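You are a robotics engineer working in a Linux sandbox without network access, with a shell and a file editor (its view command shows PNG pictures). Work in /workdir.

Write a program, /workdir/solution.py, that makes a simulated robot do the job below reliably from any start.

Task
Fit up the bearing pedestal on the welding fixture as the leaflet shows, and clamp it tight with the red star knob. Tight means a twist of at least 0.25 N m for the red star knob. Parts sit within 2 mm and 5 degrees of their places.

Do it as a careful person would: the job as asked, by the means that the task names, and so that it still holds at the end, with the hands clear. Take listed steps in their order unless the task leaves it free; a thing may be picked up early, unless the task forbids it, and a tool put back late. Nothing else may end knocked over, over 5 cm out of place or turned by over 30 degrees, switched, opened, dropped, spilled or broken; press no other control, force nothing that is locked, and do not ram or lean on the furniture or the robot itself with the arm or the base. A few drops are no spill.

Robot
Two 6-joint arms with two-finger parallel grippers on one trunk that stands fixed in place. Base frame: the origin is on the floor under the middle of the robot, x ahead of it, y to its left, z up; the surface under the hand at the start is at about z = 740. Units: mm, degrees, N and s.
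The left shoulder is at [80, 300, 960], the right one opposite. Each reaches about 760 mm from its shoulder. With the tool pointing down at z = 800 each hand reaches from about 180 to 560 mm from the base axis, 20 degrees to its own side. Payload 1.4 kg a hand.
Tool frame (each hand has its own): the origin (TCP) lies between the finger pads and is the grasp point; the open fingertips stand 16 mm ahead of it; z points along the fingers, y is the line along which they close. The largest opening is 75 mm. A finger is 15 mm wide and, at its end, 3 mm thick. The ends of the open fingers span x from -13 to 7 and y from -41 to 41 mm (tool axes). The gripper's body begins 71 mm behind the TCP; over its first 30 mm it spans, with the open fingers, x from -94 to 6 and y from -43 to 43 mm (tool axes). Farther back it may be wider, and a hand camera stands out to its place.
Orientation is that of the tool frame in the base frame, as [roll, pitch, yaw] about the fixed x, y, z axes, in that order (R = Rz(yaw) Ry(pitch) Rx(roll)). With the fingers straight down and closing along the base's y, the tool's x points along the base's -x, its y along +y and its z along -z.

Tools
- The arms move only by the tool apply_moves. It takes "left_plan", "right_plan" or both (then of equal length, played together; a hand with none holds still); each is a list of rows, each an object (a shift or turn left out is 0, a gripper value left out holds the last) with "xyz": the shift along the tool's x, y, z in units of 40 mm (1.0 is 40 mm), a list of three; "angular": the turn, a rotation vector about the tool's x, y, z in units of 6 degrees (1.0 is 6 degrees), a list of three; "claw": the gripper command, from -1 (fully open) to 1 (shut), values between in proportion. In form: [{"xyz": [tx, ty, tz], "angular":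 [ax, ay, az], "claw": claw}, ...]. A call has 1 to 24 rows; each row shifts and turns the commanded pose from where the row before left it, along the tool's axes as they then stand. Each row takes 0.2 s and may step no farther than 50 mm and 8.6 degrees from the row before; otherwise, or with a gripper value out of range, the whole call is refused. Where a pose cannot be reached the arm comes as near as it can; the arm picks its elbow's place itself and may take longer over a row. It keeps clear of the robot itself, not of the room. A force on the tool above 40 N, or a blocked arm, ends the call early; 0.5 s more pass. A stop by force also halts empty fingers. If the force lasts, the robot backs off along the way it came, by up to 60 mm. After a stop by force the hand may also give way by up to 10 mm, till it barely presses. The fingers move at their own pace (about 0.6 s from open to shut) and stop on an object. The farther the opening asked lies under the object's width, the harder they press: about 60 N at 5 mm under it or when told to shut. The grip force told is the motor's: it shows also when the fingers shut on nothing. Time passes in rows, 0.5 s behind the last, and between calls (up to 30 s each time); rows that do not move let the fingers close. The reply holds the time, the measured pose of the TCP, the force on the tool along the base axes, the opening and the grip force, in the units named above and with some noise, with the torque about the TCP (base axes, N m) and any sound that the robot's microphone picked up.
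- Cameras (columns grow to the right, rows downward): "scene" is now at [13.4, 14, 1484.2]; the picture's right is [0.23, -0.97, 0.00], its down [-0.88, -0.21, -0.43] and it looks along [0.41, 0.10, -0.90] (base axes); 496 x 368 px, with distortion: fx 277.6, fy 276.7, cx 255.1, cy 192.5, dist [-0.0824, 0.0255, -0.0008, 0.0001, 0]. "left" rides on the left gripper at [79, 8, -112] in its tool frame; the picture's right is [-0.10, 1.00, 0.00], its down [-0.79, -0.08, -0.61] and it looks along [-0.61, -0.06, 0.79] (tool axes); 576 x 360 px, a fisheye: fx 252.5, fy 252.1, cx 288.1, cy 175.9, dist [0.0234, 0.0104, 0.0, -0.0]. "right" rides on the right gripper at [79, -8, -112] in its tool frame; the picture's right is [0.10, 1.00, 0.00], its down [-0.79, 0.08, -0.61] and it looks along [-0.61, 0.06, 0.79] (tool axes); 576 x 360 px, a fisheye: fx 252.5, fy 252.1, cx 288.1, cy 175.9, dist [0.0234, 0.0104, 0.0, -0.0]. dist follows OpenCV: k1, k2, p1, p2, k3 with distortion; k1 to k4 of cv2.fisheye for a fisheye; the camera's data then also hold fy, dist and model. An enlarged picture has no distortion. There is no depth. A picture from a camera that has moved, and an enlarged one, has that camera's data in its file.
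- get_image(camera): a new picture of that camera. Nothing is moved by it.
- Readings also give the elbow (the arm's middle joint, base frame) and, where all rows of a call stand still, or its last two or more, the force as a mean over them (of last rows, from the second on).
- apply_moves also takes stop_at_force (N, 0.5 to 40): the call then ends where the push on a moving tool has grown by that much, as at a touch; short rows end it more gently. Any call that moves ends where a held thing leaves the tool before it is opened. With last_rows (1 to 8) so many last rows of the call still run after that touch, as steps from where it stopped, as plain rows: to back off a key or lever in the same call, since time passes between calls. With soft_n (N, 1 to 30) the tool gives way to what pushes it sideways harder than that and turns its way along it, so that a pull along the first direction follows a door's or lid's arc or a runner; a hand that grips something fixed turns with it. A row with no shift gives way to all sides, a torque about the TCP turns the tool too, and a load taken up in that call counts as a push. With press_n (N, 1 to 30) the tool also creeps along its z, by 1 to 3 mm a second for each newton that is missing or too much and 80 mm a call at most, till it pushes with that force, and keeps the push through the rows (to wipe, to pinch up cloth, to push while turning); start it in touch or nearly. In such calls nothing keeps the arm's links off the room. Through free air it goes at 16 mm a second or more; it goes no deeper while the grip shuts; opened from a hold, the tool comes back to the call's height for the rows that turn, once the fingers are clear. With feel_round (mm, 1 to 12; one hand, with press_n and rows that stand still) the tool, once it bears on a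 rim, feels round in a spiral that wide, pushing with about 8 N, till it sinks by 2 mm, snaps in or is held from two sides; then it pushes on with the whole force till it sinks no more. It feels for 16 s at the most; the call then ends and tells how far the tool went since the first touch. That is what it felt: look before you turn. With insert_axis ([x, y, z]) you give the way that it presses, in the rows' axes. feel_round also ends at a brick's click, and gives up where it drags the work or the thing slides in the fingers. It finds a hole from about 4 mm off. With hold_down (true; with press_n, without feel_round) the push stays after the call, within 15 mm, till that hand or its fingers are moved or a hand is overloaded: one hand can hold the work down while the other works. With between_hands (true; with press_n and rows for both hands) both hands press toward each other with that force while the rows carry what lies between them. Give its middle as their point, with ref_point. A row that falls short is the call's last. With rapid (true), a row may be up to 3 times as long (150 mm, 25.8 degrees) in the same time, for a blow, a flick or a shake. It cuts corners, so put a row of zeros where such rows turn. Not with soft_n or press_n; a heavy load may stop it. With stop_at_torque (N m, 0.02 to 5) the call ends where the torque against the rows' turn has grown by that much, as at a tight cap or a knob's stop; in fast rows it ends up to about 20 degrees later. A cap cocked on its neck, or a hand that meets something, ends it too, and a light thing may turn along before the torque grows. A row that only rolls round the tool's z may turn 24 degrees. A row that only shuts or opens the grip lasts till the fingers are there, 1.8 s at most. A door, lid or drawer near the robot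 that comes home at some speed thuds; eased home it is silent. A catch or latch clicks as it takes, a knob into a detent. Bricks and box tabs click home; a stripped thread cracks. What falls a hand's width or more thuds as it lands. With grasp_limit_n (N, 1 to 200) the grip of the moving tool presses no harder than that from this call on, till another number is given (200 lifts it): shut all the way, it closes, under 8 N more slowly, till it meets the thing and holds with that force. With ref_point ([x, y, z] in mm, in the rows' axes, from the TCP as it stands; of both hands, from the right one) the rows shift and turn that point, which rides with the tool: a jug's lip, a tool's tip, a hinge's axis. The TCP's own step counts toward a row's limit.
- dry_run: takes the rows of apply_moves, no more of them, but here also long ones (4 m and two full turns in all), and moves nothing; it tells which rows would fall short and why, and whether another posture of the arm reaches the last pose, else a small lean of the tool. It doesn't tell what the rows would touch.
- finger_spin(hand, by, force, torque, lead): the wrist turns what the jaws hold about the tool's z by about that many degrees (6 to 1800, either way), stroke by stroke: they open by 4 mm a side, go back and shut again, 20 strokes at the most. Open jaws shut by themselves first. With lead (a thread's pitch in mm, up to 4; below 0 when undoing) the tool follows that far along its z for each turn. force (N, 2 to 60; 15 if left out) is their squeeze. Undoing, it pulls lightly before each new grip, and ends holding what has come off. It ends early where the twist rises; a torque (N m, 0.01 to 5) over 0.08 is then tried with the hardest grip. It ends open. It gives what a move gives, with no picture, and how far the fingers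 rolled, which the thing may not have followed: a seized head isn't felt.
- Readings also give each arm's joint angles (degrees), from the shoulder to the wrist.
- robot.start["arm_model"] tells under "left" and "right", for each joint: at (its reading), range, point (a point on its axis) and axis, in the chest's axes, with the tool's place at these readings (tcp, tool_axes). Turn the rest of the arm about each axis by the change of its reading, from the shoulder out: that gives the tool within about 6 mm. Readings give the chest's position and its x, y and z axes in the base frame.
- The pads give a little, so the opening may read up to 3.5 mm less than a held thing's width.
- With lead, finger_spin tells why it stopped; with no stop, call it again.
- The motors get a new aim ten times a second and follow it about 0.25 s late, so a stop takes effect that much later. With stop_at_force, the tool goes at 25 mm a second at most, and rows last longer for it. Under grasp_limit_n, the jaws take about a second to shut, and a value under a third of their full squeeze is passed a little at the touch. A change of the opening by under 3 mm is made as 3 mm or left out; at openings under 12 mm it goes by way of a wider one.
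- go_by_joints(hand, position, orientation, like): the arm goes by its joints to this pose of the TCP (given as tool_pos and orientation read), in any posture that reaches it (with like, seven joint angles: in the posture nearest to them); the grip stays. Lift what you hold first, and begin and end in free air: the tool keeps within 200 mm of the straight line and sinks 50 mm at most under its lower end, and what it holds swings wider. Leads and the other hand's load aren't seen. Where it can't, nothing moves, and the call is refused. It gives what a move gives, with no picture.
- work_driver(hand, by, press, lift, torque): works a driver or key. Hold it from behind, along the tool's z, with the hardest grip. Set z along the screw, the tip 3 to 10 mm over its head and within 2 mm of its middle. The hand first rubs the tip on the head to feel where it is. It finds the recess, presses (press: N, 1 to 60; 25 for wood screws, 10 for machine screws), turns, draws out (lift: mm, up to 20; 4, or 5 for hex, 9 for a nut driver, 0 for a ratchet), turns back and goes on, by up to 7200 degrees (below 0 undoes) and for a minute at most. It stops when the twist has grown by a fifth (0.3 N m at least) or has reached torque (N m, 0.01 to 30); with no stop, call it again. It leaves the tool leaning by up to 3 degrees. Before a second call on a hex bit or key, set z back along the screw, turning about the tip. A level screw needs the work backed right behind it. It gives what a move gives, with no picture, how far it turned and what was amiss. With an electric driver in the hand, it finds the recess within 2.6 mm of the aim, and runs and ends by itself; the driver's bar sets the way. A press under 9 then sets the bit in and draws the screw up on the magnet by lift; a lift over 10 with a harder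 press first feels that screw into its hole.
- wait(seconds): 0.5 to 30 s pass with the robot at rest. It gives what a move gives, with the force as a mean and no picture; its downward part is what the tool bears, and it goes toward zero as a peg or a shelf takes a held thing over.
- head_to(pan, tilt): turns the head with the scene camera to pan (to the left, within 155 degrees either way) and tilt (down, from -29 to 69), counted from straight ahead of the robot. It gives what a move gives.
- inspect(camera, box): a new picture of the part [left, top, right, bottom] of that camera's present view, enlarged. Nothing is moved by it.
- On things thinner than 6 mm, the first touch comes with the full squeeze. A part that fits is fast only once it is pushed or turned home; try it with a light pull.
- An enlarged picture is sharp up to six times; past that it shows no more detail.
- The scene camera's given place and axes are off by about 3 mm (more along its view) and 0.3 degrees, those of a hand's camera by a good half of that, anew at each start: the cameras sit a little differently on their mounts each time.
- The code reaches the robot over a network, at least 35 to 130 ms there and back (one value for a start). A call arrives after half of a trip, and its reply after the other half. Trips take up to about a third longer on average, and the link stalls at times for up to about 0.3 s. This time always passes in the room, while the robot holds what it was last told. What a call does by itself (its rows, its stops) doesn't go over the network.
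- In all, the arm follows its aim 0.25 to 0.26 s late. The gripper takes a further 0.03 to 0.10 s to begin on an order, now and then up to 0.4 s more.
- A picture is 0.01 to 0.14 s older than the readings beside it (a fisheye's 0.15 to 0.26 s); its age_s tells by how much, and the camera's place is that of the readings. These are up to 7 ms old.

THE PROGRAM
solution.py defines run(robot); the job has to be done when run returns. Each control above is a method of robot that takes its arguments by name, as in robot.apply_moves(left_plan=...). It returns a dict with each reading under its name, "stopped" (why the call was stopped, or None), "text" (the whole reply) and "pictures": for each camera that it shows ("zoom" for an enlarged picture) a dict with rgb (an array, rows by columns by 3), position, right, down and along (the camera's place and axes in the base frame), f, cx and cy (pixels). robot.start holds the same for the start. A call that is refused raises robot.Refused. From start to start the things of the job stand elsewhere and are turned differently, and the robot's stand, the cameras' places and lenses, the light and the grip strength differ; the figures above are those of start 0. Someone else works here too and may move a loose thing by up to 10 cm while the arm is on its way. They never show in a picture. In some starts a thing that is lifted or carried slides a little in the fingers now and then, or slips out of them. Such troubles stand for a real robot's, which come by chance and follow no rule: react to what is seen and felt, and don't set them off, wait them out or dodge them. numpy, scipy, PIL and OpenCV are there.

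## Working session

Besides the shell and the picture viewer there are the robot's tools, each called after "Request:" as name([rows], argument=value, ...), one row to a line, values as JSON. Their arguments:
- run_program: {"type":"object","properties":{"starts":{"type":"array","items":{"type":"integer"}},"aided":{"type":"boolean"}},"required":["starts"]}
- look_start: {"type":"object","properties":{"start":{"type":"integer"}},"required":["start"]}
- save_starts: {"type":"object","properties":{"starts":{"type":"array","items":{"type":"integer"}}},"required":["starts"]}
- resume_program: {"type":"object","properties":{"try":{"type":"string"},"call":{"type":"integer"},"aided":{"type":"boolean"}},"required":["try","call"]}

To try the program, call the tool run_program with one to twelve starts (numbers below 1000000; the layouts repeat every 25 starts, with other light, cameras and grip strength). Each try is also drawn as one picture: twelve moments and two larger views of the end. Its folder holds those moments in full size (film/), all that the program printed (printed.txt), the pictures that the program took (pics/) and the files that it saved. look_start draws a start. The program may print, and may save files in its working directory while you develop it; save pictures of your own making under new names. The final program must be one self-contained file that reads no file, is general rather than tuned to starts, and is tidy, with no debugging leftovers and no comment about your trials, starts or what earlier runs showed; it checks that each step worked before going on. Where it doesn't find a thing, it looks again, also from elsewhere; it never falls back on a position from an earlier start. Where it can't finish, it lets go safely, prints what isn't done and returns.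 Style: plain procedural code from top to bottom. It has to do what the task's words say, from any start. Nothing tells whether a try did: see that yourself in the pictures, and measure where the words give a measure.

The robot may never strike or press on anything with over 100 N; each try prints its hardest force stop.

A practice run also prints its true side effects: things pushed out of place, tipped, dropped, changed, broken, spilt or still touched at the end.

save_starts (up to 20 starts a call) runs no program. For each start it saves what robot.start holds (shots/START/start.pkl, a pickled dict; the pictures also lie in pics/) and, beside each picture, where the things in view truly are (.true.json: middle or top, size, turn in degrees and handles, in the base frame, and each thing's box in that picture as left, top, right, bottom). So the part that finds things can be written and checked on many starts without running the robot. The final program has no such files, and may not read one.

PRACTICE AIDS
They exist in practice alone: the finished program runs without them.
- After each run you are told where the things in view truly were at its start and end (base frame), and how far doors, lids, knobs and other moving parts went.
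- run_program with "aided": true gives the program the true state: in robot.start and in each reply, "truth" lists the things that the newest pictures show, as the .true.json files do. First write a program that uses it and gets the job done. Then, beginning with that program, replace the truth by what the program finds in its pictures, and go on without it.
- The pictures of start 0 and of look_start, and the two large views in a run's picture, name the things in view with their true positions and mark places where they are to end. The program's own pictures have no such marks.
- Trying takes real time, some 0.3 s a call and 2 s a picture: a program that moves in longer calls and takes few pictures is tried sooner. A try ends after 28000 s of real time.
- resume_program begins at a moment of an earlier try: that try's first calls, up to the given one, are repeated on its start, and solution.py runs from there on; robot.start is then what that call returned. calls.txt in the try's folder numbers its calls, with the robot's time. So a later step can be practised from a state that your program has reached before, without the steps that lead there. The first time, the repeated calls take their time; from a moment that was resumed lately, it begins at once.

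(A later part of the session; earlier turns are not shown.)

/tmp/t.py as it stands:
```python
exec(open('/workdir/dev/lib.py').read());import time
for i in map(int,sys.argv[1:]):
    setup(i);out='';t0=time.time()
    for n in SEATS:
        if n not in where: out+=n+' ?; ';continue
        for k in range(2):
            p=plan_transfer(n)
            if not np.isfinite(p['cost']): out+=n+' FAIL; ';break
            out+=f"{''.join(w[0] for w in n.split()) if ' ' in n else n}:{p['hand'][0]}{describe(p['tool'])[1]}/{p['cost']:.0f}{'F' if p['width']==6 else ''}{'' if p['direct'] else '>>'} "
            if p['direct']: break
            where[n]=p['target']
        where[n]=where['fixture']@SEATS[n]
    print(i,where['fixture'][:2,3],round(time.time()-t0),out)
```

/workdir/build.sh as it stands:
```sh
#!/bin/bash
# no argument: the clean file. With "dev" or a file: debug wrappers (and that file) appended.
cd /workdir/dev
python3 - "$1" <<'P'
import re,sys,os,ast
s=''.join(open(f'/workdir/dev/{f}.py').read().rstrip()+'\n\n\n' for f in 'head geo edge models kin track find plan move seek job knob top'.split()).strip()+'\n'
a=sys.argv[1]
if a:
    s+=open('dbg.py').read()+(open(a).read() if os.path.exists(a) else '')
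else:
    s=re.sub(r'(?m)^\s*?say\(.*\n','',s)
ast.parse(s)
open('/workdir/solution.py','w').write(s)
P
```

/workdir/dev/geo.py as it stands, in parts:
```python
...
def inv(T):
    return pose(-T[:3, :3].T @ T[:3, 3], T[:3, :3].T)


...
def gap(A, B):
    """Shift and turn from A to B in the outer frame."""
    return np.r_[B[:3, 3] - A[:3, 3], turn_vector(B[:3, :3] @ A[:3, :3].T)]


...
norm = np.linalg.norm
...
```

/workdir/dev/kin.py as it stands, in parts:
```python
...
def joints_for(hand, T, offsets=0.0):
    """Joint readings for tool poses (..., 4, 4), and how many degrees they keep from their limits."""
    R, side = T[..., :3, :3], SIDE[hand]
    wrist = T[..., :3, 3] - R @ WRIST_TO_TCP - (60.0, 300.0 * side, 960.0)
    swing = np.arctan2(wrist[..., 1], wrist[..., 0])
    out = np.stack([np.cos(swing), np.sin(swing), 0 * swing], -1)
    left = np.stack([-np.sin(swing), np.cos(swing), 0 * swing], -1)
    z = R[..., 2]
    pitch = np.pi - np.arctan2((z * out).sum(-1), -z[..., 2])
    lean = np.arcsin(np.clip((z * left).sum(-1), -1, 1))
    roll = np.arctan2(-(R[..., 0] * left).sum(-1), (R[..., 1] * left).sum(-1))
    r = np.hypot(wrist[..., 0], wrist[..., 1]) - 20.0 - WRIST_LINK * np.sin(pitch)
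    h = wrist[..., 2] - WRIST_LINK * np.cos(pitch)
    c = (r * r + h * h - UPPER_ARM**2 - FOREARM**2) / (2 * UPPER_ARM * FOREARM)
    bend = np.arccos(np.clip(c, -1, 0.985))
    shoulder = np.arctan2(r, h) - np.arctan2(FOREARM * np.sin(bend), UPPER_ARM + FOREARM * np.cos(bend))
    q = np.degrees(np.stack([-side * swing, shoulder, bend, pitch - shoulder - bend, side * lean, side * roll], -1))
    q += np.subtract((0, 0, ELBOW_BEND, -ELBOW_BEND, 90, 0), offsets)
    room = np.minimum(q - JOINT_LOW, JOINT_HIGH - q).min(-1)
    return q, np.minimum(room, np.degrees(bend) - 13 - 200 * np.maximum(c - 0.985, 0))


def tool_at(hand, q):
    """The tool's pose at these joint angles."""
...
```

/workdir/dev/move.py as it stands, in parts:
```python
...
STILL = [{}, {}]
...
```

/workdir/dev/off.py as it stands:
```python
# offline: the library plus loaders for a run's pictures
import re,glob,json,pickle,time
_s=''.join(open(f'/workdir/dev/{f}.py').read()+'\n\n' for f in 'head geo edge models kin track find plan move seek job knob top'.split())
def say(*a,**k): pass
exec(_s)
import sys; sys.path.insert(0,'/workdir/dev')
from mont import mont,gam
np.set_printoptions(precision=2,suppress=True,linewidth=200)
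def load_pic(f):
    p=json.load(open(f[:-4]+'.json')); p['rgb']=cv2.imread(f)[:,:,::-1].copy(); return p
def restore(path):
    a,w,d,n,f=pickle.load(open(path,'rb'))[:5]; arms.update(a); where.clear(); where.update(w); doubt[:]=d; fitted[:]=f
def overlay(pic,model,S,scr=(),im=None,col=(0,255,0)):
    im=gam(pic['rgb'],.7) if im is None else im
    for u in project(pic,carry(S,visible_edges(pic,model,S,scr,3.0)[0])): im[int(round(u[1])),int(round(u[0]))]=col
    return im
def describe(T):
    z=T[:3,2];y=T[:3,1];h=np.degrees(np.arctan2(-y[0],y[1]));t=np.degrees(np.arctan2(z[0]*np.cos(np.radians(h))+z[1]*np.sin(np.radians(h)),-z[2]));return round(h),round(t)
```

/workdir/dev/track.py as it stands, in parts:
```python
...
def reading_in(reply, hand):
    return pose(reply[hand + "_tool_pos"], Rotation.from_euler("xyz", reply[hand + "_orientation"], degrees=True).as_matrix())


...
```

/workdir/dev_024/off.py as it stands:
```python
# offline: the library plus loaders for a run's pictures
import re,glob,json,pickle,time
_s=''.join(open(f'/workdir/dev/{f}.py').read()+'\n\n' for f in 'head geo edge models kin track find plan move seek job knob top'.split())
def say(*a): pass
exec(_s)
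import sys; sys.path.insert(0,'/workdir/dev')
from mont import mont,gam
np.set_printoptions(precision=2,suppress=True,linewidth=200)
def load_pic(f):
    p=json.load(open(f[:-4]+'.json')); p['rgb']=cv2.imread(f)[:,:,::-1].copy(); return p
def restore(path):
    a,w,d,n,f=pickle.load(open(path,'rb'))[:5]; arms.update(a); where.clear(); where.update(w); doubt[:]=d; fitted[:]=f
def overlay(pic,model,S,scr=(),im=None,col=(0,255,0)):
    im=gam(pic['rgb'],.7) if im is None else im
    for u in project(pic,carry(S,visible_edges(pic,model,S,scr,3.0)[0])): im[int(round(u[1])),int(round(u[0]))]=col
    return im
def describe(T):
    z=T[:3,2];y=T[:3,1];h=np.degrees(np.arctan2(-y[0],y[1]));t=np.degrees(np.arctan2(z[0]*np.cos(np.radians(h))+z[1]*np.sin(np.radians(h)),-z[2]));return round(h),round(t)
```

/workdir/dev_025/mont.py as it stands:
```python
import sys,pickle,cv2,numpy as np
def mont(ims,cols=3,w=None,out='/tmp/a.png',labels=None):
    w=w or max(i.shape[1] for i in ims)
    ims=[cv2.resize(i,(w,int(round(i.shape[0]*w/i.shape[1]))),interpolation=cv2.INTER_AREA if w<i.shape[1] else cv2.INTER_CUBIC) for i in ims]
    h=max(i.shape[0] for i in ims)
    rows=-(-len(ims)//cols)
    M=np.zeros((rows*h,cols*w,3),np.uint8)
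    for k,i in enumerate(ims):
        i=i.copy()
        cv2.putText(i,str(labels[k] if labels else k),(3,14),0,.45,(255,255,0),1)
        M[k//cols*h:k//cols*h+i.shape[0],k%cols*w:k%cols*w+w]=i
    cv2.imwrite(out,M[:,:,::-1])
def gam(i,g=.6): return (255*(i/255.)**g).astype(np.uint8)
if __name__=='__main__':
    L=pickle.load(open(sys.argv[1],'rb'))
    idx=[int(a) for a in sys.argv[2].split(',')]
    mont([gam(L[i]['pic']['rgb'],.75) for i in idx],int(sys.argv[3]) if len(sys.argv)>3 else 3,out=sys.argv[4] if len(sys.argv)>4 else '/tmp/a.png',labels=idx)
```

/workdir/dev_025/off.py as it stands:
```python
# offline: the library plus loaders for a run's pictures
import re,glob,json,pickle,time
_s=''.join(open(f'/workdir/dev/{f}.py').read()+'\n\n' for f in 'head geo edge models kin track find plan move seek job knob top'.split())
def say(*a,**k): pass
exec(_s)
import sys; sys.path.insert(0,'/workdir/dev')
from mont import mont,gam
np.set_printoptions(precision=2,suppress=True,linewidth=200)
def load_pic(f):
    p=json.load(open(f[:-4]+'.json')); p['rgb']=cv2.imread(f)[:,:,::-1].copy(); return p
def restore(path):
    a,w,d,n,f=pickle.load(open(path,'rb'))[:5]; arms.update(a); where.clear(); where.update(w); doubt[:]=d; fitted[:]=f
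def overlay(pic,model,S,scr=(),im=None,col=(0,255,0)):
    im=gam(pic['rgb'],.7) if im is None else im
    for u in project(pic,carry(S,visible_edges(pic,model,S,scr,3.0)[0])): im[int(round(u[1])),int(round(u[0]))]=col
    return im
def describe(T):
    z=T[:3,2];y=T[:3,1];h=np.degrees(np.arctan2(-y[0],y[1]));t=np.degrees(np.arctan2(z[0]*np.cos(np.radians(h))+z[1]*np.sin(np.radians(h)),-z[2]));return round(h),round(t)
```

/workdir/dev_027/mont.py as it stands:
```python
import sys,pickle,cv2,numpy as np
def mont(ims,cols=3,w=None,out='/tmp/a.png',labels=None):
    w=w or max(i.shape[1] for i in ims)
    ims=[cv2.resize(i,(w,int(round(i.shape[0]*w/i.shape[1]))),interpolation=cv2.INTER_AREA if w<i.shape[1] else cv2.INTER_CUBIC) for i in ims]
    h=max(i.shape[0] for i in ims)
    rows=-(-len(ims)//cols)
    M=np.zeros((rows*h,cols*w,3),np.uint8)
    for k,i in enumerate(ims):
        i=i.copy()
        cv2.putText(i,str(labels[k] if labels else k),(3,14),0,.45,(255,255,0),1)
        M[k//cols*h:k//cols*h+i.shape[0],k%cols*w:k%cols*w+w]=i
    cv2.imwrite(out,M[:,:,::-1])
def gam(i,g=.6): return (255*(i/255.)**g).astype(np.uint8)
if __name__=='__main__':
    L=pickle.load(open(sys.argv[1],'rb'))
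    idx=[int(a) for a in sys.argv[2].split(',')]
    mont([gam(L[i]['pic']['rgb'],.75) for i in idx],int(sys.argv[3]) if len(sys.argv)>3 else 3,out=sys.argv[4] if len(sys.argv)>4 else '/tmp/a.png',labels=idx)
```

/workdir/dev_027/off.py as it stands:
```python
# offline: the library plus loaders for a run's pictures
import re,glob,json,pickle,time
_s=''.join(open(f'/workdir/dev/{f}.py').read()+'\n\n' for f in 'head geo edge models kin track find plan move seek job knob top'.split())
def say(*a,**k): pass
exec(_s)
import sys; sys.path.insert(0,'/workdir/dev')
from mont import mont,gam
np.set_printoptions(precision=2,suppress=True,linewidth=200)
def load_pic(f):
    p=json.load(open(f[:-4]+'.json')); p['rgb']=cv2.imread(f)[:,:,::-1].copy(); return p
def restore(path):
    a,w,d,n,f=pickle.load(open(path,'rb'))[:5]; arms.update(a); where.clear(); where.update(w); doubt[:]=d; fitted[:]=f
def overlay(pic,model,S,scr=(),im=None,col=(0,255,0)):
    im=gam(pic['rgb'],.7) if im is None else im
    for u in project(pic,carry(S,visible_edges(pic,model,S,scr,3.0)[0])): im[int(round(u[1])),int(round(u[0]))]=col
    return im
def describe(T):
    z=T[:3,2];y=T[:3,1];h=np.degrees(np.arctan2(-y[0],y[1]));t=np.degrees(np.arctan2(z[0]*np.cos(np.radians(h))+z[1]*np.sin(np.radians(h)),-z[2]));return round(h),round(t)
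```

View /tmp/a.png

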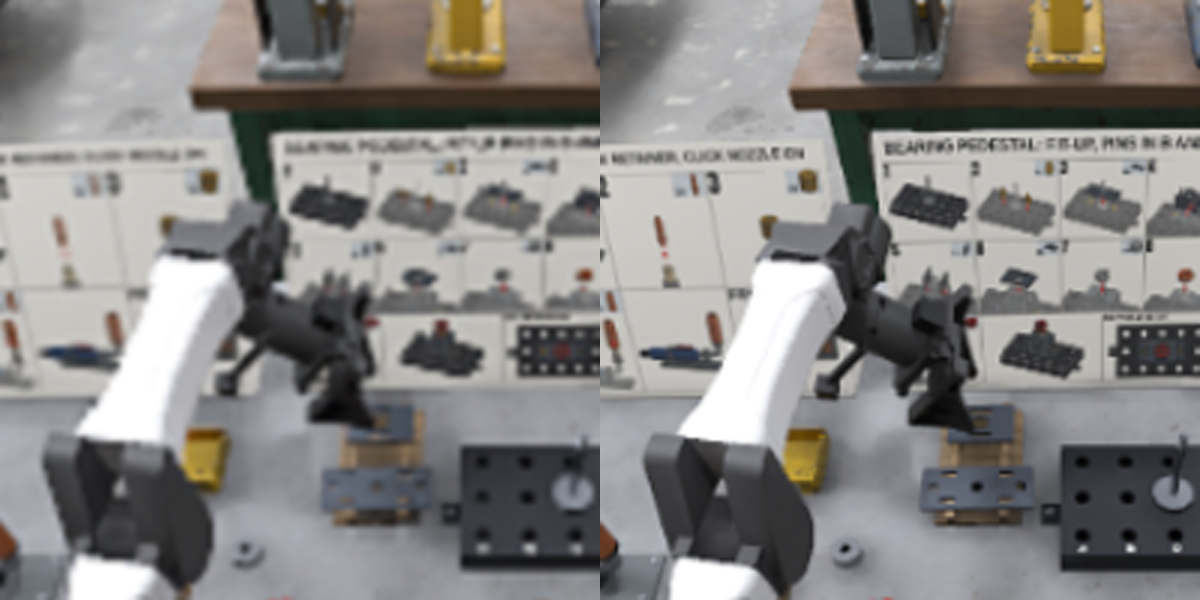

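```bash
cd /workdir; python3 - <<'P'
import pickle,numpy as np,glob
np.set_printoptions(precision=1,suppress=True,linewidth=200)
R=[]
for f in sorted(glob.glob('runs/02[78]*/trace.pkl')):
    for c,k,kw,r in pickle.load(open(f,'rb')):
        for h in('left','right'):
            if h+'_plan' in kw:
                q=r[h+'_joint angles'];R.append((q[3],q[5],np.linalg.norm(r[h+'_ft_force']),np.linalg.norm(r.get(h+'_mean force',r[h+'_ft_force'])),q[1],int(f.split('start')[1].split('/')[0]),c))
R=np.array(R)
for a,b in((0,28),(28,30),(30,33),(33,36),(36,40),(40,45),(45,55),(55,70),(70,180)):
    m=(R[:,0]>=a)&(R[:,0]<b)
    if m.any(): print(a,b,m.sum(),np.percentile(R[m,2],[50,90,100]),np.percentile(R[m,3],[50,90,100]))
print(R[R[:,0]<33][:40])
P
```

```text
0 28 3 [10.8 10.9 10.9] [ 9.5 10.1 10.3]
28 30 6 [3.3 7.1 8.5] [4.1 6.8 8.4]
30 33 21 [ 7.1 11.1 11.9] [ 6.5 10.9 14.7]
33 36 26 [ 5.5 11.2 12.7] [ 6.1 10.5 11.7]
36 40 32 [10.5 13.5 15. ] [ 6.8 11.7 14.1]
40 45 54 [ 7.7 12.5 16. ] [ 7.6 12.6 16.4]
45 55 265 [ 6.2 11.9 14.8] [ 6.  11.  13.2]
55 70 547 [ 4.5  9.8 15.7] [ 3.9  9.3 15.2]
70 180 1695 [ 3.4  7.2 17.5] [ 3.1  6.7 17.7]
[[ 32.  101.9   6.2   6.2  53.4  14.  183. ]
 [ 31.6  79.4   7.1   5.   55.4  17.   54. ]
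 [ 32.3  80.   11.2  10.5  63.   17.   71. ]
 [ 32.3  80.   10.   10.7  63.   17.   72. ]
 [ 29.2  88.6   8.5   8.4  56.3  17.  178. ]
 [ 30.6  89.3  11.9   8.2  53.5  17.  214. ]
 [ 32.2  72.2   2.2   3.7  54.   17.  252. ]
 [ 28.3  71.8   1.5   3.8  59.2  17.  276. ]
 [ 28.3  71.8   1.4   1.7  59.3  17.  277. ]
 [ 31.5  92.2  10.7  11.2  56.5  17.  404. ]
 [ 27.3  44.3  10.3   9.5  70.7  18.  320. ]
 [ 27.4  44.2  10.9  10.3  63.1  18.  336. ]
 [ 31.6  92.3   1.2   1.2  63.3  18.  381. ]
 [ 31.3  91.4   5.6   2.5  68.6  19.   38. ]
 [ 31.4  91.8   2.7   1.4  70.6  19.   42. ]
 [ 30.6  91.6  10.2   7.9  75.7  19.   52. ]
 [ 32.8  91.5   6.3   5.9  74.4  19.   55. ]
 [ 32.2  68.8   3.5   1.5  67.4  19.  118. ]
 [ 32.6  85.   10.5   8.4  52.7  19.  181. ]
 [ 30.5  91.1  11.    8.8  58.6  51.   55. ]
 [ 28.9  99.1   3.8   3.6  59.5  54.  410. ]
 [ 31.   99.4  11.1   3.3  58.7  54.  425. ]
 [ 32.1  81.7  11.1  10.9  51.1  55.  218. ]
 [ 30.   88.5   2.7   1.5  59.8  55.  370. ]
 [ 27.   88.6  10.8   9.2  58.7  55.  386. ]
 [ 29.6  97.2   2.8   4.4  57.7  55.  455. ]
 [ 30.5  56.6   2.    6.5  57.7  57.  134. ]
 [ 29.3 106.    5.7   5.1  55.   57.  185. ]
 [ 30.2  91.3   8.5   9.2  63.9  20.  153. ]
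 [ 32.3  42.2   6.6  14.7  69.   21.   36. ]]
```

```bash
cd /workdir; cat > /tmp/exp.py <<'P'

def run(robot):
    tr = pickle.load(open('/workdir/runs/028_start21/trace.pkl', 'rb'))
    rows = [r for r in tr[-2][2]['left_plan'] if r]
    def show(r): print(r['left_tool_pos'], r['left_joint angles'], r['left_ft_force'], r.get('left_mean force'), r['left_torque'], r['stopped'] and r['stopped'][:50])
    show(robot.apply_moves(left_plan=rows[:7] + STILL))
    for row in rows[7:]:
        r = robot.apply_moves(left_plan=[row] + STILL); show(r)
        if r['stopped']: break
    T = reading_in(r, 'left')
    robot.inspect(camera='scene', box=[150, 20, 270, 160]); robot.get_image(camera='left')
    for k in range(10):
        r = robot.apply_moves(left_plan=[{'xyz': (T[:3, :3].T @ [0, 0, 3 / 40]).tolist()}]); show(r)
P
./build.sh /tmp/exp.py; sed -n 33,38p runs/028_start21/calls.txt
```

```text
33 76.6 s apply_moves
34 78.2 s apply_moves
35 83.3 s apply_moves
36 87.3 s apply_moves
37 88.4 s apply_moves
```

Request:
resume_program(try="028_start21", call=35)

```text
start 21: the program ran to its end; ended at 104 s after 19 calls; force stops 5, the hardest at 40 N; side effects: none; picture: runs/029_start21/film.png
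truly, at the start (base frame, mm): locating pin middle [364.0, -192.0, 753.0], turned 13.0 degrees; locating pin middle [295.0, -381.0, 762.0], turned 165.0 degrees; foot plate middle [542.0, 110.0, 763.0], turned -89.0 degrees; top plate middle [638.0, 112.0, 763.0], turned -89.0 degrees; side plate middle [567.0, -374.0, 774.0], turned -78.0 degrees; cross web middle [477.0, -394.0, 769.0], turned -78.0 degrees; side plate middle [612.0, -364.0, 774.0], turned -78.0 degrees; cross web middle [522.0, -384.0, 769.0], turned -78.0 degrees; turned boss middle [462.0, 251.0, 751.0], turned -1.0 degrees; copper clamp pad middle [384.0, -72.0, 745.0], turned 132.0 degrees; red star knob middle [378.0, 201.0, 753.0], turned -141.0 degrees; new tip middle [430.0, 340.0, 767.0], turned -90.0 degrees; tip holder middle [430.0, 340.0, 747.0], turned -90.0 degrees; burnt tip middle [430.0, 490.0, 869.0], turned -90.0 degrees; gas nozzle middle [430.0, 490.0, 856.0], turned -90.0 degrees; scrap tray middle [590.0, 350.0, 754.0], turned -90.0 degrees
truly, at the end (base frame, mm): locating pin middle [364.0, -192.0, 753.0], turned 13.0 degrees; locating pin middle [295.0, -381.0, 762.0], turned 165.0 degrees; foot plate middle [542.0, 110.0, 763.0], turned -89.0 degrees; top plate middle [638.0, 112.0, 763.0], turned -89.0 degrees; side plate middle [567.0, -374.0, 774.0], turned -78.0 degrees; cross web middle [477.0, -394.0, 769.0], turned -78.0 degrees; side plate middle [612.0, -364.0, 774.0], turned -78.0 degrees; cross web middle [522.0, -384.0, 769.0], turned -78.0 degrees; turned boss middle [462.0, 251.0, 751.0], turned -1.0 degrees; copper clamp pad middle [384.0, -72.0, 745.0], turned 132.0 degrees; red star knob middle [378.0, 201.0, 753.0], turned -141.0 degrees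; plate rest middle [590.0, 111.0, 750.0], turned -89.0 degrees; pedestal leaflet middle [811.0, 16.0, 873.0], turned -89.0 degrees; scrap tray middle [590.0, 350.0, 754.0], turned -90.0 degrees; rusty flat bar middle [115.0, -842.0, 826.0], turned -88.0 degrees; rusty flat bar middle [43.0, -841.0, 826.0], turned -86.0 degrees
[644.1, 237.3, 893.8] [-1.9, 62.6, 0.0, 35.7, 57.6, 47.6, -68.0] [-6.1, -1.5, -2.0] [-6.44, -1.46, -1.11] [0.05, 0.04, 0.06] None
[643.5, 209.5, 887.3] [0.6, 63.6, 0.0, 35.6, 57.0, 46.4, -70.2] [12.2, 0.5, -0.4] [4.99, 0.06, -0.46] [0.09, 0.1, 0.03] None
[645.3, 178.1, 888.3] [3.4, 64.7, 0.0, 34.1, 56.2, 45.4, -71.9] [-7.1, 0.2, -1.6] [-1.52, -0.02, -0.33] [0.04, 0.04, 0.09] None
[642.1, 154.3, 880.8] [5.4, 66.2, 0.0, 33.0, 56.3, 44.1, -73.9] [7.8, 0.5, 0.0] [1.0, -0.05, -0.24] [0.06, 0.02, 0.06] None
[638.9, 135.7, 877.9] [7.1, 66.5, 0.0, 33.6, 55.3, 43.5, -74.8] [6.8, -0.3, 1.7] [2.64, 0.01, 0.61] [0.09, 0.11, 0.06] None
[639.1, 122.5, 878.4] [8.2, 66.9, 0.0, 33.1, 54.6, 42.7, -76.1] [2.8, 0.0, 0.9] [-2.93, 0.09, 0.18] [0.08, 0.01, 0.05] None
[628.7, 113.1, 858.4] [9.1, 69.2, 0.0, 32.4, 56.4, 42.1, -76.9] [3.4, -0.6, -3.0] [-1.0, -0.2, -0.59] [-0.02, 0.1, 0.0] stopped in row 3 (left hand): the force on the too
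[631.6, 112.8, 866.2] [9.1, 68.4, 0.0, 32.5, 55.9, 42.1, -76.9] [-16.2, 2.0, -1.0] None [-0.01, -0.02, -0.03] None
[627.3, 113.9, 861.6] [9.1, 68.6, 0.0, 32.7, 56.8, 42.1, -76.9] [10.0, -0.4, -0.6] None [-0.01, 0.02, 0.04] stopped in row 1 (left hand): the force on the too
[629.1, 114.1, 864.6] [9.0, 68.3, 0.0, 32.7, 56.4, 42.1, -76.9] [-4.2, 0.1, -1.6] None [0.01, -0.03, 0.02] None
[624.3, 115.1, 862.7] [9.0, 67.8, 0.0, 33.8, 57.0, 42.1, -76.9] [9.3, -1.0, -0.6] None [0.02, 0.06, 0.01] stopped in row 1 (left hand): the force on the too
[630.2, 114.2, 872.6] [9.0, 67.2, 0.0, 33.3, 56.1, 42.1, -76.9] [-8.5, 1.3, -0.6] None [0.01, -0.04, 0.0] None
[630.9, 114.0, 876.3] [9.0, 67.3, 0.0, 32.5, 56.6, 42.1, -76.9] [-9.5, 1.2, 0.6] None [0.01, -0.01, 0.02] None
[623.6, 116.0, 866.9] [8.9, 67.8, 0.0, 32.8, 58.3, 42.1, -76.9] [7.5, -1.3, -0.5] None [0.05, 0.06, 0.03] stopped in row 1 (left hand): the force on the too
[625.5, 115.0, 871.1] [9.0, 67.1, 0.0, 33.5, 57.3, 42.1, -76.9] [11.1, -0.4, -1.5] None [0.0, 0.06, -0.03] None
[629.4, 114.4, 880.4] [8.9, 66.8, 0.0, 32.4, 57.3, 42.1, -76.9] [-9.3, 0.3, -1.5] None [0.03, -0.07, 0.0] None
[622.2, 116.3, 868.0] [8.9, 67.7, 0.0, 32.7, 58.9, 42.1, -76.9] [3.5, 0.0, -2.1] None [0.06, 0.09, 0.05] stopped in row 1 (left hand): the force on the too
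```

```bash
cd /workdir; python3 - <<'P'
exec(open('/workdir/dev/off.py').read())
def gain(h,q):
    T=tool_at(h,q);J=np.array([gap(T,tool_at(h,q+d)) for d in .01*np.eye(6)]).T/.01
    J[:3]*=180/np.pi/1000
    return np.linalg.inv(J.T)[:3]
print(gain('left',np.array([9.4,69,32.3,56.5,42.2,-76.9])));print(gain('left',np.array([9.4,69,32.3,56.5,90,0])))
R=[]
for f in sorted(glob.glob('runs/02[78]*/trace.pkl')):
    for c,k,kw,r in pickle.load(open(f,'rb')):
        for h in('left','right'):
            if h+'_plan' in kw and h+'_mean force' in r:
                q=r[h+'_joint angles'];R.append((q[3],norm(np.subtract(r[h+'_ft_force'],r[h+'_mean force'])),int(f.split('start')[1].split('/')[0])))
R=np.array(R)
for a,b in((0,30),(30,33),(33,36),(36,40),(40,45),(45,55),(55,70),(70,180)):
    m=(R[:,0]>=a)&(R[:,0]<b)
    if m.any(): print(a,b,m.sum(),np.sqrt(np.mean(R[m,1]**2)).round(2),R[m,1].max().round(1))
print([(int(s),np.sqrt(np.mean(R[(R[:,2]==s)&(R[:,0]>60),1]**2)).round(2)) for s in set(R[:,2])])
P
```

```text
[[ -0.3   11.98 -23.74  12.06  -0.11  -0.41]
 [ -1.81  -0.41   0.62   1.64  -0.68  -2.49]
 [  0.     0.51  -4.97   4.46   0.     0.  ]]
[[ -0.3   11.73 -23.2   11.47  -0.11  -0.28]
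 [ -1.81  -1.94   3.84  -1.9   -0.68  -1.67]
 [  0.     0.51  -4.97   4.46   0.     0.  ]]
0 30 9 3.14 7.1
30 33 20 3.52 8.7
33 36 24 4.12 11.0
36 40 30 3.94 12.9
40 45 50 2.44 6.5
45 55 252 2.96 13.2
55 70 511 2.42 12.4
70 180 1574 1.71 12.0
[(12, np.float64(1.85)), (14, np.float64(2.06)), (16, np.float64(1.83)), (17, np.float64(2.04)), (18, np.float64(1.56)), (19, np.float64(1.5)), (51, np.float64(1.43)), (20, np.float64(1.7)), (54, np.float64(1.85)), (55, np.float64(2.1)), (21, np.float64(1.14)), (57, np.float64(1.69))]
```

```bash
cd /workdir; sed -i 's/np.degrees(bend) - 13 - 200/np.degrees(bend) - 21 - 200/' dev/kin.py; python3 /tmp/t.py $(seq 0 19) 2>&1 | cut -c1-170; ./build.sh /tmp/drop.py
```

```text
0 [470.  40.] 1 fp:l10/1 sp:r35/2 fp:l30/4 fsp:r30/1 ssp:r25/1 fw:r40/4 sw:r30/2 tp:l20/1 boss:l20/1 pad:l20/1 knob:l20/1 
1 [470. -10.] 3 fp:r0/1>> fp:l10/1 sp:r30/1 fp:l30/4 fsp:r30/1 ssp:r20/1 fw:r30/3 sw:r20/1 tp:l25/1 boss:r45/4 pad:l25/1 knob:r25/1 
2 [520. -10.] 2 fp:r45/4 sp:r30/1 fp:l50/4 fsp:r35/2 ssp:r25/1 fw:r45/5 sw:r40/2 tp:l40/3 boss:l30/2 pad:l30/2 knob FAIL; 
3 [470. -10.] 1 fp:r45/3 sp:r10/1 fp:l30/4 fsp:r25/1 ssp:r20/1 fw:r30/3 sw:r20/1 tp:l25/1 boss:l25/1 pad:r25/1 knob:l25/1 
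4 [470. -60.] 3 fp:r15/1 sp:r30/1 fp:l30/4 fsp:r20/1 ssp:r20/1 fw:r20/1 sw:r20/1 tp:l35/2 boss:l30/1 pad:l35/5>> pad:r20/1 knob:r50/6 
5 [ 470. -260.] 1 fp:r0/1 sp:r10/1 fp:r20/3 fsp:r30/1 ssp:r20/1 fw:r15/1 sw:r10/1 tp:r20/1 boss:r30/1 pad:r25/1 knob:r20/1 
6 [570. -60.] 2 fp:l35/2 sp:r35/1 fp:l45/10 fsp:r35/2 ssp:r30/1 fw:r35/8F sw:r35/7F top plate FAIL; boss:r35/2 pad:r35/2 knob:r40/2 
7 [520. -10.] 2 fp:l30/1 sp:r30/1 fp:l30/5 fsp:r35/2 ssp:r30/1 fw:r45/5 sw:r40/2 tp:l25/3>> tp:l40/5 boss:l30/1 pad:l30/1 knob:r35/2 
8 [520.  40.] 1 fp:l30/1 sp:r35/2 fp:l-20/3 fsp:r40/2 ssp:r35/2 fw:r50/6 sw:r45/3 tp:l35/2 boss:l25/1 pad:l25/1 knob:l25/1 
9 [ 520. -110.] 1 fp:l35/2 sp:r40/2 fp:l45/6 fsp:r25/1 ssp:r20/1 fw:r35/3 sw:r25/1 tp:l35/4>> tp:r35/4 boss:r25/1 pad:r25/1 knob:r25/1 
10 [520. -60.] 1 fp:l35/3 sp:r40/2 fp:r50/4 fsp:r30/1 ssp:r25/1 fw:r40/4 sw:r30/2 tp:l45/4 boss:r30/1 pad:r25/1 knob:r30/1 
11 [ 470. -110.] 1 fp:r40/4 sp:r10/1 fp:r30/4 fsp:r25/1 ssp:r20/1 fw:r20/1 sw:r15/1 tp:r35/5 boss:r20/1 pad:r25/1 knob:r30/1 
12 [ 470. -260.] 1 fp:r10/1 sp:r10/1 fp:r20/3 fsp:r25/1 ssp:r20/1 fw:r15/1 sw:r10/1 tp:r40/4 boss:r15/1 pad:r15/1 knob:r25/1 
13 [470.  40.] 1 fp:l40/4 sp:l40/3 fp:l-20/4 fsp:r30/1 ssp:r25/1 fw:r40/4 sw:r30/2 tp:l20/1 boss:l20/1 pad:l20/1 knob:l25/1 
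14 [470. -10.] 1 fp:l10/1 sp:r10/1 fp:l30/4 fsp:r25/1 ssp:r20/1 fw:r30/3 sw:r20/1 tp:l25/1 boss:l25/1 pad:l25/1 knob:l25/1 
15 [520. -60.] 1 fp:r45/3 sp:r30/1 fp:l50/4 fsp:r30/1 ssp:r20/1 fw:r40/4 sw:r30/2 tp:l45/5 boss:r25/1 pad:r25/1 knob:r30/1 
16 [470. -60.] 1 fp:r15/1 sp:r0/1 fp:l50/4 fsp:r25/1 ssp:r20/1 fw:r20/1 sw:r20/1 tp:l35/2 boss:r20/1 pad:r25/1 knob:r20/1 
17 [ 520. -110.] 1 fp:r40/2 sp:r10/1 fp:l45/6 fsp:r35/2 ssp:r30/1 fw:r35/3 sw:r25/1 tp:l50/6 boss:l45/3 pad:r25/1 knob:r25/1 
18 [ 470. -110.] 2 fp:r15/1 sp:r10/1 fp:l35/4 fsp:r20/1 ssp:r15/1 fw:r20/1 sw:r15/1 tp:l45/4 boss:l35/2 pad FAIL; knob:r20/1 
19 [ 470. -110.] 1 fp:r15/3 sp:r10/1 fp:l50/4 fsp:r20/1 ssp:r15/1 fw:r20/1 sw:r15/1 tp:l40/3 boss:l50/5 pad:l45/3 knob:r15/1 
```

Request:
run_program(starts=[21,22,23,24,26,27,28,33,35,37], aided=true)

```text
start 21: the program ran to its end; ended at 469 s after 279 calls; force stops 0; side effects: none; picture: runs/030_start21/film.png
truly, at the start (base frame, mm): locating pin middle [364.0, -192.0, 753.0], turned 13.0 degrees; locating pin middle [295.0, -381.0, 762.0], turned 165.0 degrees; foot plate middle [542.0, 110.0, 763.0], turned -89.0 degrees; top plate middle [638.0, 112.0, 763.0], turned -89.0 degrees; side plate middle [567.0, -374.0, 774.0], turned -78.0 degrees; cross web middle [477.0, -394.0, 769.0], turned -78.0 degrees; side plate middle [612.0, -364.0, 774.0], turned -78.0 degrees; cross web middle [522.0, -384.0, 769.0], turned -78.0 degrees; turned boss middle [462.0, 251.0, 751.0], turned -1.0 degrees; copper clamp pad middle [384.0, -72.0, 745.0], turned 132.0 degrees; red star knob middle [378.0, 201.0, 753.0], turned -141.0 degrees; new tip middle [430.0, 340.0, 767.0], turned -90.0 degrees; tip holder middle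 [430.0, 340.0, 747.0], turned -90.0 degrees; burnt tip middle [430.0, 490.0, 869.0], turned -90.0 degrees; gas nozzle middle [430.0, 490.0, 856.0], turned -90.0 degrees; scrap tray middle [590.0, 350.0, 754.0], turned -90.0 degrees
truly, at the end (base frame, mm): locating pin middle [364.0, -192.0, 753.0], turned 13.0 degrees; locating pin middle [350.0, -403.0, 752.0], turned -111.0 degrees; foot plate middle [532.0, 137.0, 763.0], turned -87.0 degrees; top plate middle [638.0, 112.0, 763.0], turned -89.0 degrees; side plate middle [567.0, -374.0, 774.0], turned -78.0 degrees; cross web middle [408.0, -409.0, 743.0], turned -74.0 degrees; side plate middle [612.0, -364.0, 774.0], turned -78.0 degrees; cross web middle [522.0, -384.0, 769.0], turned -78.0 degrees; turned boss middle [453.0, 254.0, 751.0], turned -4.0 degrees; copper clamp pad middle [323.0, -62.0, 745.0], turned 132.0 degrees; red star knob middle [421.0, 285.0, 761.0], turned -21.0 degrees; rusty flat bar middle [115.0, -842.0, 826.0], turned -88.0 degrees; rusty flat bar middle [43.0, -841.0, 826.0], turned -86.0 degrees; rusty flat bar middle [187.0, -839.0, 826.0], turned -88.0 degrees; rusty flat bar middle [257.0, -841.0, 826.0], turned -93.0 degrees; gas nozzle middle [430.0, 490.0, 856.0], turned -90.0 degrees
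................................................................................................................................................................................................................................................................................................................................................................................................................................................................................................................................................................................................................................................................................................................................................................................................................................................................................................................................................................................................................................................................................................................................................................................................................................................................................................................................................................................................................................................................................................................................................................................................................................................................................................................................................................................................................................................................................................................................................................................................................................................................................................................................................................................................................................................................................................................................................................................................................................................................................................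......................................................................... END 279 real 395 fitted 0

start 22: the program ran to its end; ended at 478 s after 309 calls; force stops 0; side effects: none; picture: runs/030_start22/film.png
truly, at the start (base frame, mm): locating pin middle [294.0, -269.0, 762.0], turned -61.0 degrees; locating pin middle [319.0, -108.0, 762.0], turned -115.0 degrees; foot plate middle [531.0, 131.0, 763.0], turned -113.0 degrees; top plate middle [619.0, 93.0, 763.0], turned -113.0 degrees; side plate middle [572.0, -346.0, 774.0], turned -89.0 degrees; cross web middle [480.0, -347.0, 769.0], turned -89.0 degrees; side plate middle [618.0, -345.0, 774.0], turned -89.0 degrees; cross web middle [526.0, -346.0, 769.0], turned -89.0 degrees; turned boss middle [310.0, 253.0, 751.0], turned 54.0 degrees; copper clamp pad middle [416.0, 212.0, 745.0], turned -8.0 degrees; red star knob middle [401.0, -1.0, 753.0], turned 172.0 degrees; new tip middle [430.0, 340.0, 767.0], turned -90.0 degrees; tip holder middle [430.0, 340.0, 747.0], turned -90.0 degrees; pin holder middle [365.0, -355.0, 751.0], turned -90.0 degrees; burnt tip middle [430.0, 490.0, 869.0], turned -90.0 degrees; gas nozzle middle [430.0, 490.0, 856.0], turned -90.0 degrees
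truly, at the end (base frame, mm): locating pin middle [329.0, -265.0, 753.0], turned -77.0 degrees; locating pin middle [319.0, -108.0, 762.0], turned -115.0 degrees; foot plate middle [529.0, 127.0, 763.0], turned -112.0 degrees; top plate middle [619.0, 93.0, 763.0], turned -113.0 degrees; side plate middle [578.0, -346.0, 788.0], turned -89.0 degrees; cross web middle [480.0, -347.0, 769.0], turned -89.0 degrees; side plate middle [618.0, -345.0, 774.0], turned -89.0 degrees; cross web middle [526.0, -346.0, 769.0], turned -89.0 degrees; turned boss middle [320.0, 274.0, 757.0], turned -27.0 degrees; copper clamp pad middle [426.0, 224.0, 745.0], turned -7.0 degrees; red star knob middle [378.0, 24.0, 757.0], turned 126.0 degrees; rusty flat bar middle [115.0, -842.0, 826.0], turned -88.0 degrees; rusty flat bar middle [43.0, -841.0, 826.0], turned -86.0 degrees; rusty flat bar middle [187.0, -839.0, 826.0], turned -88.0 degrees; rusty flat bar middle [257.0, -841.0, 826.0], turned -93.0 degrees; gas nozzle middle [430.0, 490.0, 856.0], turned -90.0 degrees
.........................................................................................................................................................................................................................................................................................................................................................................................................................................................................................................................................................................................................................................................................................................................................................................................................................................................................................................................................................................................................................................................................................................................................................................................................................................................................................................................................................................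................................................................................................................................................................................................................................................................................................................................................................................................................................................................................................................................................................................................................................................................................................................................................................................................................................................................................................................................................................................................................................................................................................................................................................................................ END 309 real 423 fitted 0

start 23: the program ran to its end; ended at 482 s after 300 calls; force stops 0; side effects: none; picture: runs/030_start23/film.png
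truly, at the start (base frame, mm): locating pin middle [341.0, -112.0, 762.0], turned 132.0 degrees; locating pin middle [612.0, -371.0, 762.0], turned 144.0 degrees; foot plate middle [362.0, 163.0, 763.0], turned -98.0 degrees; top plate middle [457.0, 150.0, 763.0], turned -98.0 degrees; side plate middle [494.0, -274.0, 774.0], turned -98.0 degrees; cross web middle [403.0, -261.0, 769.0], turned -98.0 degrees; side plate middle [540.0, -280.0, 774.0], turned -98.0 degrees; cross web middle [449.0, -268.0, 769.0], turned -98.0 degrees; turned boss middle [309.0, 279.0, 751.0], turned -79.0 degrees; copper clamp pad middle [339.0, 18.0, 745.0], turned 109.0 degrees; red star knob middle [246.0, 120.0, 753.0], turned -20.0 degrees; new tip middle [380.0, 390.0, 767.0], turned -90.0 degrees; plate holder middle [472.0, -271.0, 749.0], turned -98.0 degrees; pin holder middle [315.0, -305.0, 751.0], turned -90.0 degrees; tip holder middle [380.0, 390.0, 747.0], turned -90.0 degrees; plate rest middle [409.0, 157.0, 750.0], turned -98.0 degrees
truly, at the end (base frame, mm): locating pin middle [366.0, -97.0, 753.0], turned 125.0 degrees; locating pin middle [612.0, -371.0, 762.0], turned 144.0 degrees; foot plate middle [357.0, 156.0, 763.0], turned -99.0 degrees; top plate middle [457.0, 150.0, 763.0], turned -98.0 degrees; side plate middle [494.0, -274.0, 774.0], turned -98.0 degrees; cross web middle [403.0, -261.0, 769.0], turned -98.0 degrees; side plate middle [583.0, -286.0, 753.0], turned -97.0 degrees; cross web middle [449.0, -268.0, 769.0], turned -98.0 degrees; turned boss middle [317.0, 283.0, 751.0], turned -79.0 degrees; copper clamp pad middle [339.0, 20.0, 745.0], turned 109.0 degrees; red star knob middle [258.0, 129.0, 757.0], turned -29.0 degrees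; rusty flat bar middle [65.0, -792.0, 826.0], turned -88.0 degrees; rusty flat bar middle [137.0, -789.0, 826.0], turned -88.0 degrees; rusty flat bar middle [-7.0, -791.0, 826.0], turned -86.0 degrees; rusty flat bar middle [207.0, -791.0, 826.0], turned -93.0 degrees; gas nozzle middle [380.0, 540.0, 856.0], turned -90.0 degrees
..................................................................................................................................................................................................................................................................................................................................................................................................................................................................................................................................................................................................................................................................................................................................................................................................................................................................................................................................................................................................................................................................................................................................................................................................................................................................................................................................................................................................................................................................................................................................................................................................................................................................................................................................................................................................................................................................................................................................................................................................................................................................................................................................................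....................................................................................................................................................................................................................................................................................................................................................................................................................... END 300 real 415 fitted 0

start 24: the program ran to its end; ended at 412 s after 267 calls; force stops 0; side effects: none; picture: runs/030_start24/film.png
truly, at the start (base frame, mm): locating pin middle [587.0, -152.0, 762.0], turned 135.0 degrees; locating pin middle [294.0, -201.0, 762.0], turned 157.0 degrees; foot plate middle [386.0, 217.0, 763.0], turned -67.0 degrees; top plate middle [474.0, 255.0, 763.0], turned -67.0 degrees; side plate middle [492.0, -287.0, 774.0], turned -60.0 degrees; cross web middle [412.0, -334.0, 769.0], turned -60.0 degrees; side plate middle [531.0, -264.0, 774.0], turned -60.0 degrees; cross web middle [452.0, -310.0, 769.0], turned -60.0 degrees; turned boss middle [269.0, 180.0, 751.0], turned -13.0 degrees; copper clamp pad middle [537.0, 91.0, 745.0], turned 113.0 degrees; red star knob middle [297.0, 44.0, 753.0], turned -125.0 degrees; new tip middle [380.0, 390.0, 767.0], turned -90.0 degrees; plate holder middle [472.0, -299.0, 749.0], turned -60.0 degrees; pin holder middle [315.0, -305.0, 751.0], turned -90.0 degrees; plate rest middle [430.0, 236.0, 750.0], turned -67.0 degrees; tip holder middle [380.0, 390.0, 747.0], turned -90.0 degrees
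truly, at the end (base frame, mm): locating pin middle [587.0, -152.0, 762.0], turned 135.0 degrees; locating pin middle [322.0, -186.0, 753.0], turned 130.0 degrees; foot plate middle [392.0, 229.0, 763.0], turned -67.0 degrees; top plate middle [474.0, 254.0, 763.0], turned -67.0 degrees; side plate middle [492.0, -287.0, 774.0], turned -60.0 degrees; cross web middle [379.0, -352.0, 754.0], turned -60.0 degrees; side plate middle [531.0, -264.0, 774.0], turned -60.0 degrees; cross web middle [452.0, -310.0, 769.0], turned -60.0 degrees; turned boss middle [219.0, 131.0, 751.0], turned -14.0 degrees; copper clamp pad middle [535.0, 91.0, 745.0], turned 106.0 degrees; red star knob middle [293.0, 145.0, 753.0], turned 164.0 degrees; rusty flat bar middle [137.0, -789.0, 826.0], turned -88.0 degrees; rusty flat bar middle [65.0, -792.0, 826.0], turned -88.0 degrees; rusty flat bar middle [-7.0, -791.0, 826.0], turned -86.0 degrees; rusty flat bar middle [207.0, -791.0, 826.0], turned -93.0 degrees; gas nozzle middle [380.0, 540.0, 856.0], turned -90.0 degrees
...........................................................................................................................................................................................................................................................................................................................................................................................................................................................................................................................................................................................................................................................................................................................................................................................................................................................................................................................................................................................................................................................................................................................................................................................................................................................................................................................................................................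.............................................................................................................................................................................................................................................................................................................................................................................................................................................................................................................................................................................................................................................................................................................................................................................................................................................................................................................................................................................................................................................................................................................................................................................................. END 267 real 366 fitted 0

start 26: the program ran to its end; ended at 456 s after 303 calls; force stops 0; side effects: none; picture: runs/030_start26/film.png
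truly, at the start (base frame, mm): locating pin middle [237.0, -295.0, 762.0], turned 57.0 degrees; locating pin middle [566.0, -109.0, 762.0], turned 118.0 degrees; foot plate middle [373.0, 215.0, 763.0], turned -66.0 degrees; top plate middle [461.0, 253.0, 763.0], turned -66.0 degrees; side plate middle [556.0, -285.0, 774.0], turned -85.0 degrees; cross web middle [464.0, -293.0, 769.0], turned -85.0 degrees; side plate middle [602.0, -281.0, 774.0], turned -85.0 degrees; cross web middle [510.0, -289.0, 769.0], turned -85.0 degrees; turned boss middle [255.0, 280.0, 751.0], turned -19.0 degrees; copper clamp pad middle [574.0, 132.0, 745.0], turned 94.0 degrees; red star knob middle [351.0, -51.0, 753.0], turned -177.0 degrees; plate rest middle [417.0, 234.0, 750.0], turned -66.0 degrees; pin holder middle [315.0, -255.0, 751.0], turned -90.0 degrees; new tip middle [380.0, 440.0, 767.0], turned -90.0 degrees; plate holder middle [533.0, -287.0, 749.0], turned -85.0 degrees; tip holder middle [380.0, 440.0, 747.0], turned -90.0 degrees
truly, at the end (base frame, mm): locating pin middle [237.0, -295.0, 762.0], turned 57.0 degrees; locating pin middle [631.0, -86.0, 752.0], turned 109.0 degrees; foot plate middle [371.0, 217.0, 763.0], turned -66.0 degrees; top plate middle [461.0, 253.0, 763.0], turned -66.0 degrees; side plate middle [556.0, -285.0, 774.0], turned -85.0 degrees; cross web middle [431.0, -296.0, 755.0], turned -85.0 degrees; side plate middle [602.0, -281.0, 774.0], turned -85.0 degrees; cross web middle [510.0, -289.0, 769.0], turned -85.0 degrees; turned boss middle [266.0, 281.0, 751.0], turned -19.0 degrees; copper clamp pad middle [578.0, 132.0, 745.0], turned 95.0 degrees; red star knob middle [359.0, -51.0, 753.0], turned -177.0 degrees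; rusty flat bar middle [65.0, -742.0, 826.0], turned -88.0 degrees; rusty flat bar middle [137.0, -739.0, 826.0], turned -88.0 degrees; rusty flat bar middle [-7.0, -741.0, 826.0], turned -86.0 degrees; rusty flat bar middle [207.0, -741.0, 826.0], turned -93.0 degrees; gas nozzle middle [380.0, 590.0, 856.0], turned -90.0 degrees
..................................................................................................................................................................................................................................................................................................................................................................................................................................................................................................................................................................................................................................................................................................................................................................................................................................................................................................................................................................................................................................................................................................................................................................................................................................................................................................................................................................................................................................................................................................................................................................................................................................................................................................................................................................................................................................................................................................................................................................................................................................................................................................................................................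....................................................................................................................................................................................................................................................................................................................................................................................................................... END 303 real 401 fitted 0

start 27: the program ran to its end; ended at 481 s after 299 calls; force stops 0; side effects: none; picture: runs/030_start27/film.png
truly, at the start (base frame, mm): locating pin middle [348.0, -413.0, 762.0], turned 132.0 degrees; locating pin middle [337.0, -106.0, 762.0], turned 115.0 degrees; foot plate middle [453.0, 272.0, 763.0], turned -70.0 degrees; top plate middle [544.0, 305.0, 763.0], turned -70.0 degrees; side plate middle [544.0, -271.0, 774.0], turned -96.0 degrees; cross web middle [452.0, -261.0, 769.0], turned -96.0 degrees; side plate middle [590.0, -276.0, 774.0], turned -96.0 degrees; cross web middle [498.0, -266.0, 769.0], turned -96.0 degrees; turned boss middle [308.0, 248.0, 751.0], turned -155.0 degrees; copper clamp pad middle [622.0, 113.0, 745.0], turned 56.0 degrees; red star knob middle [627.0, -83.0, 753.0], turned 52.0 degrees; pin holder middle [365.0, -255.0, 751.0], turned -90.0 degrees; plate rest middle [499.0, 288.0, 750.0], turned -70.0 degrees; plate holder middle [521.0, -268.0, 749.0], turned -96.0 degrees; new tip middle [430.0, 440.0, 767.0], turned -90.0 degrees; tip holder middle [430.0, 440.0, 747.0], turned -90.0 degrees
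truly, at the end (base frame, mm): 
...........................................................................................................................................................................................................................................................................................................................................................................................................................................................................................................................................................................................................................................................................................................................................................................................................................................................................................................................................................................................................................................................................................................................................................................................................................................................................................................................................................................................................................................................................................................................................................................................................................................................................................................................................................................................................................................................................................................................................................................................................................................................................................................................................................................................................................................................................................................................................................................................................................................................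.............................................................................................................. END 299 real 429 fitted 0

start 28: the program ran to its end; ended at 480 s after 306 calls; force stops 0; side effects: none; picture: runs/030_start28/film.png
truly, at the start (base frame, mm): locating pin middle [394.0, -405.0, 762.0], turned 170.0 degrees; locating pin middle [272.0, -118.0, 762.0], turned 60.0 degrees; foot plate middle [367.0, 245.0, 763.0], turned -64.0 degrees; top plate middle [453.0, 287.0, 763.0], turned -64.0 degrees; side plate middle [539.0, -280.0, 774.0], turned -120.0 degrees; cross web middle [460.0, -234.0, 769.0], turned -120.0 degrees; side plate middle [579.0, -303.0, 774.0], turned -120.0 degrees; cross web middle [500.0, -257.0, 769.0], turned -120.0 degrees; turned boss middle [564.0, 217.0, 751.0], turned -54.0 degrees; copper clamp pad middle [306.0, 63.0, 745.0], turned 129.0 degrees; red star knob middle [292.0, -13.0, 753.0], turned 155.0 degrees; plate rest middle [410.0, 266.0, 750.0], turned -64.0 degrees; pin holder middle [315.0, -255.0, 751.0], turned -90.0 degrees; new tip middle [380.0, 440.0, 767.0], turned -90.0 degrees; plate holder middle [520.0, -269.0, 749.0], turned -120.0 degrees; tip holder middle [380.0, 440.0, 747.0], turned -90.0 degrees
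truly, at the end (base frame, mm): locating pin middle [394.0, -405.0, 762.0], turned 170.0 degrees; locating pin middle [272.0, -118.0, 762.0], turned 60.0 degrees; foot plate middle [367.0, 245.0, 763.0], turned -64.0 degrees; top plate middle [462.0, 290.0, 763.0], turned -66.0 degrees; side plate middle [539.0, -280.0, 774.0], turned -120.0 degrees; cross web middle [465.0, -233.0, 783.0], turned -120.0 degrees; side plate middle [579.0, -303.0, 774.0], turned -120.0 degrees; cross web middle [500.0, -257.0, 769.0], turned -120.0 degrees; turned boss middle [596.0, 220.0, 757.0], turned -81.0 degrees; copper clamp pad middle [311.0, 80.0, 745.0], turned 130.0 degrees; red star knob middle [294.0, -8.0, 753.0], turned 146.0 degrees; rusty flat bar middle [65.0, -742.0, 826.0], turned -88.0 degrees; rusty flat bar middle [137.0, -739.0, 826.0], turned -88.0 degrees; rusty flat bar middle [-7.0, -741.0, 826.0], turned -86.0 degrees; rusty flat bar middle [207.0, -741.0, 826.0], turned -93.0 degrees; gas nozzle middle [380.0, 590.0, 856.0], turned -90.0 degrees
.........................................................................................................................................................................................................................................................................................................................................................................................................................................................................................................................................................................................................................................................................................................................................................................................................................................................................................................................................................................................................................................................................................................................................................................................................................................................................................................................................................................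................................................................................................................................................................................................................................................................................................................................................................................................................................................................................................................................................................................................................................................................................................................................................................................................................................................................................................................................................................................................................................................................................................................................................................................................ END 306 real 431 fitted 0

start 33: the program ran to its end; ended at 465 s after 302 calls; force stops 0; side effects: none; picture: runs/030_start33/film.png
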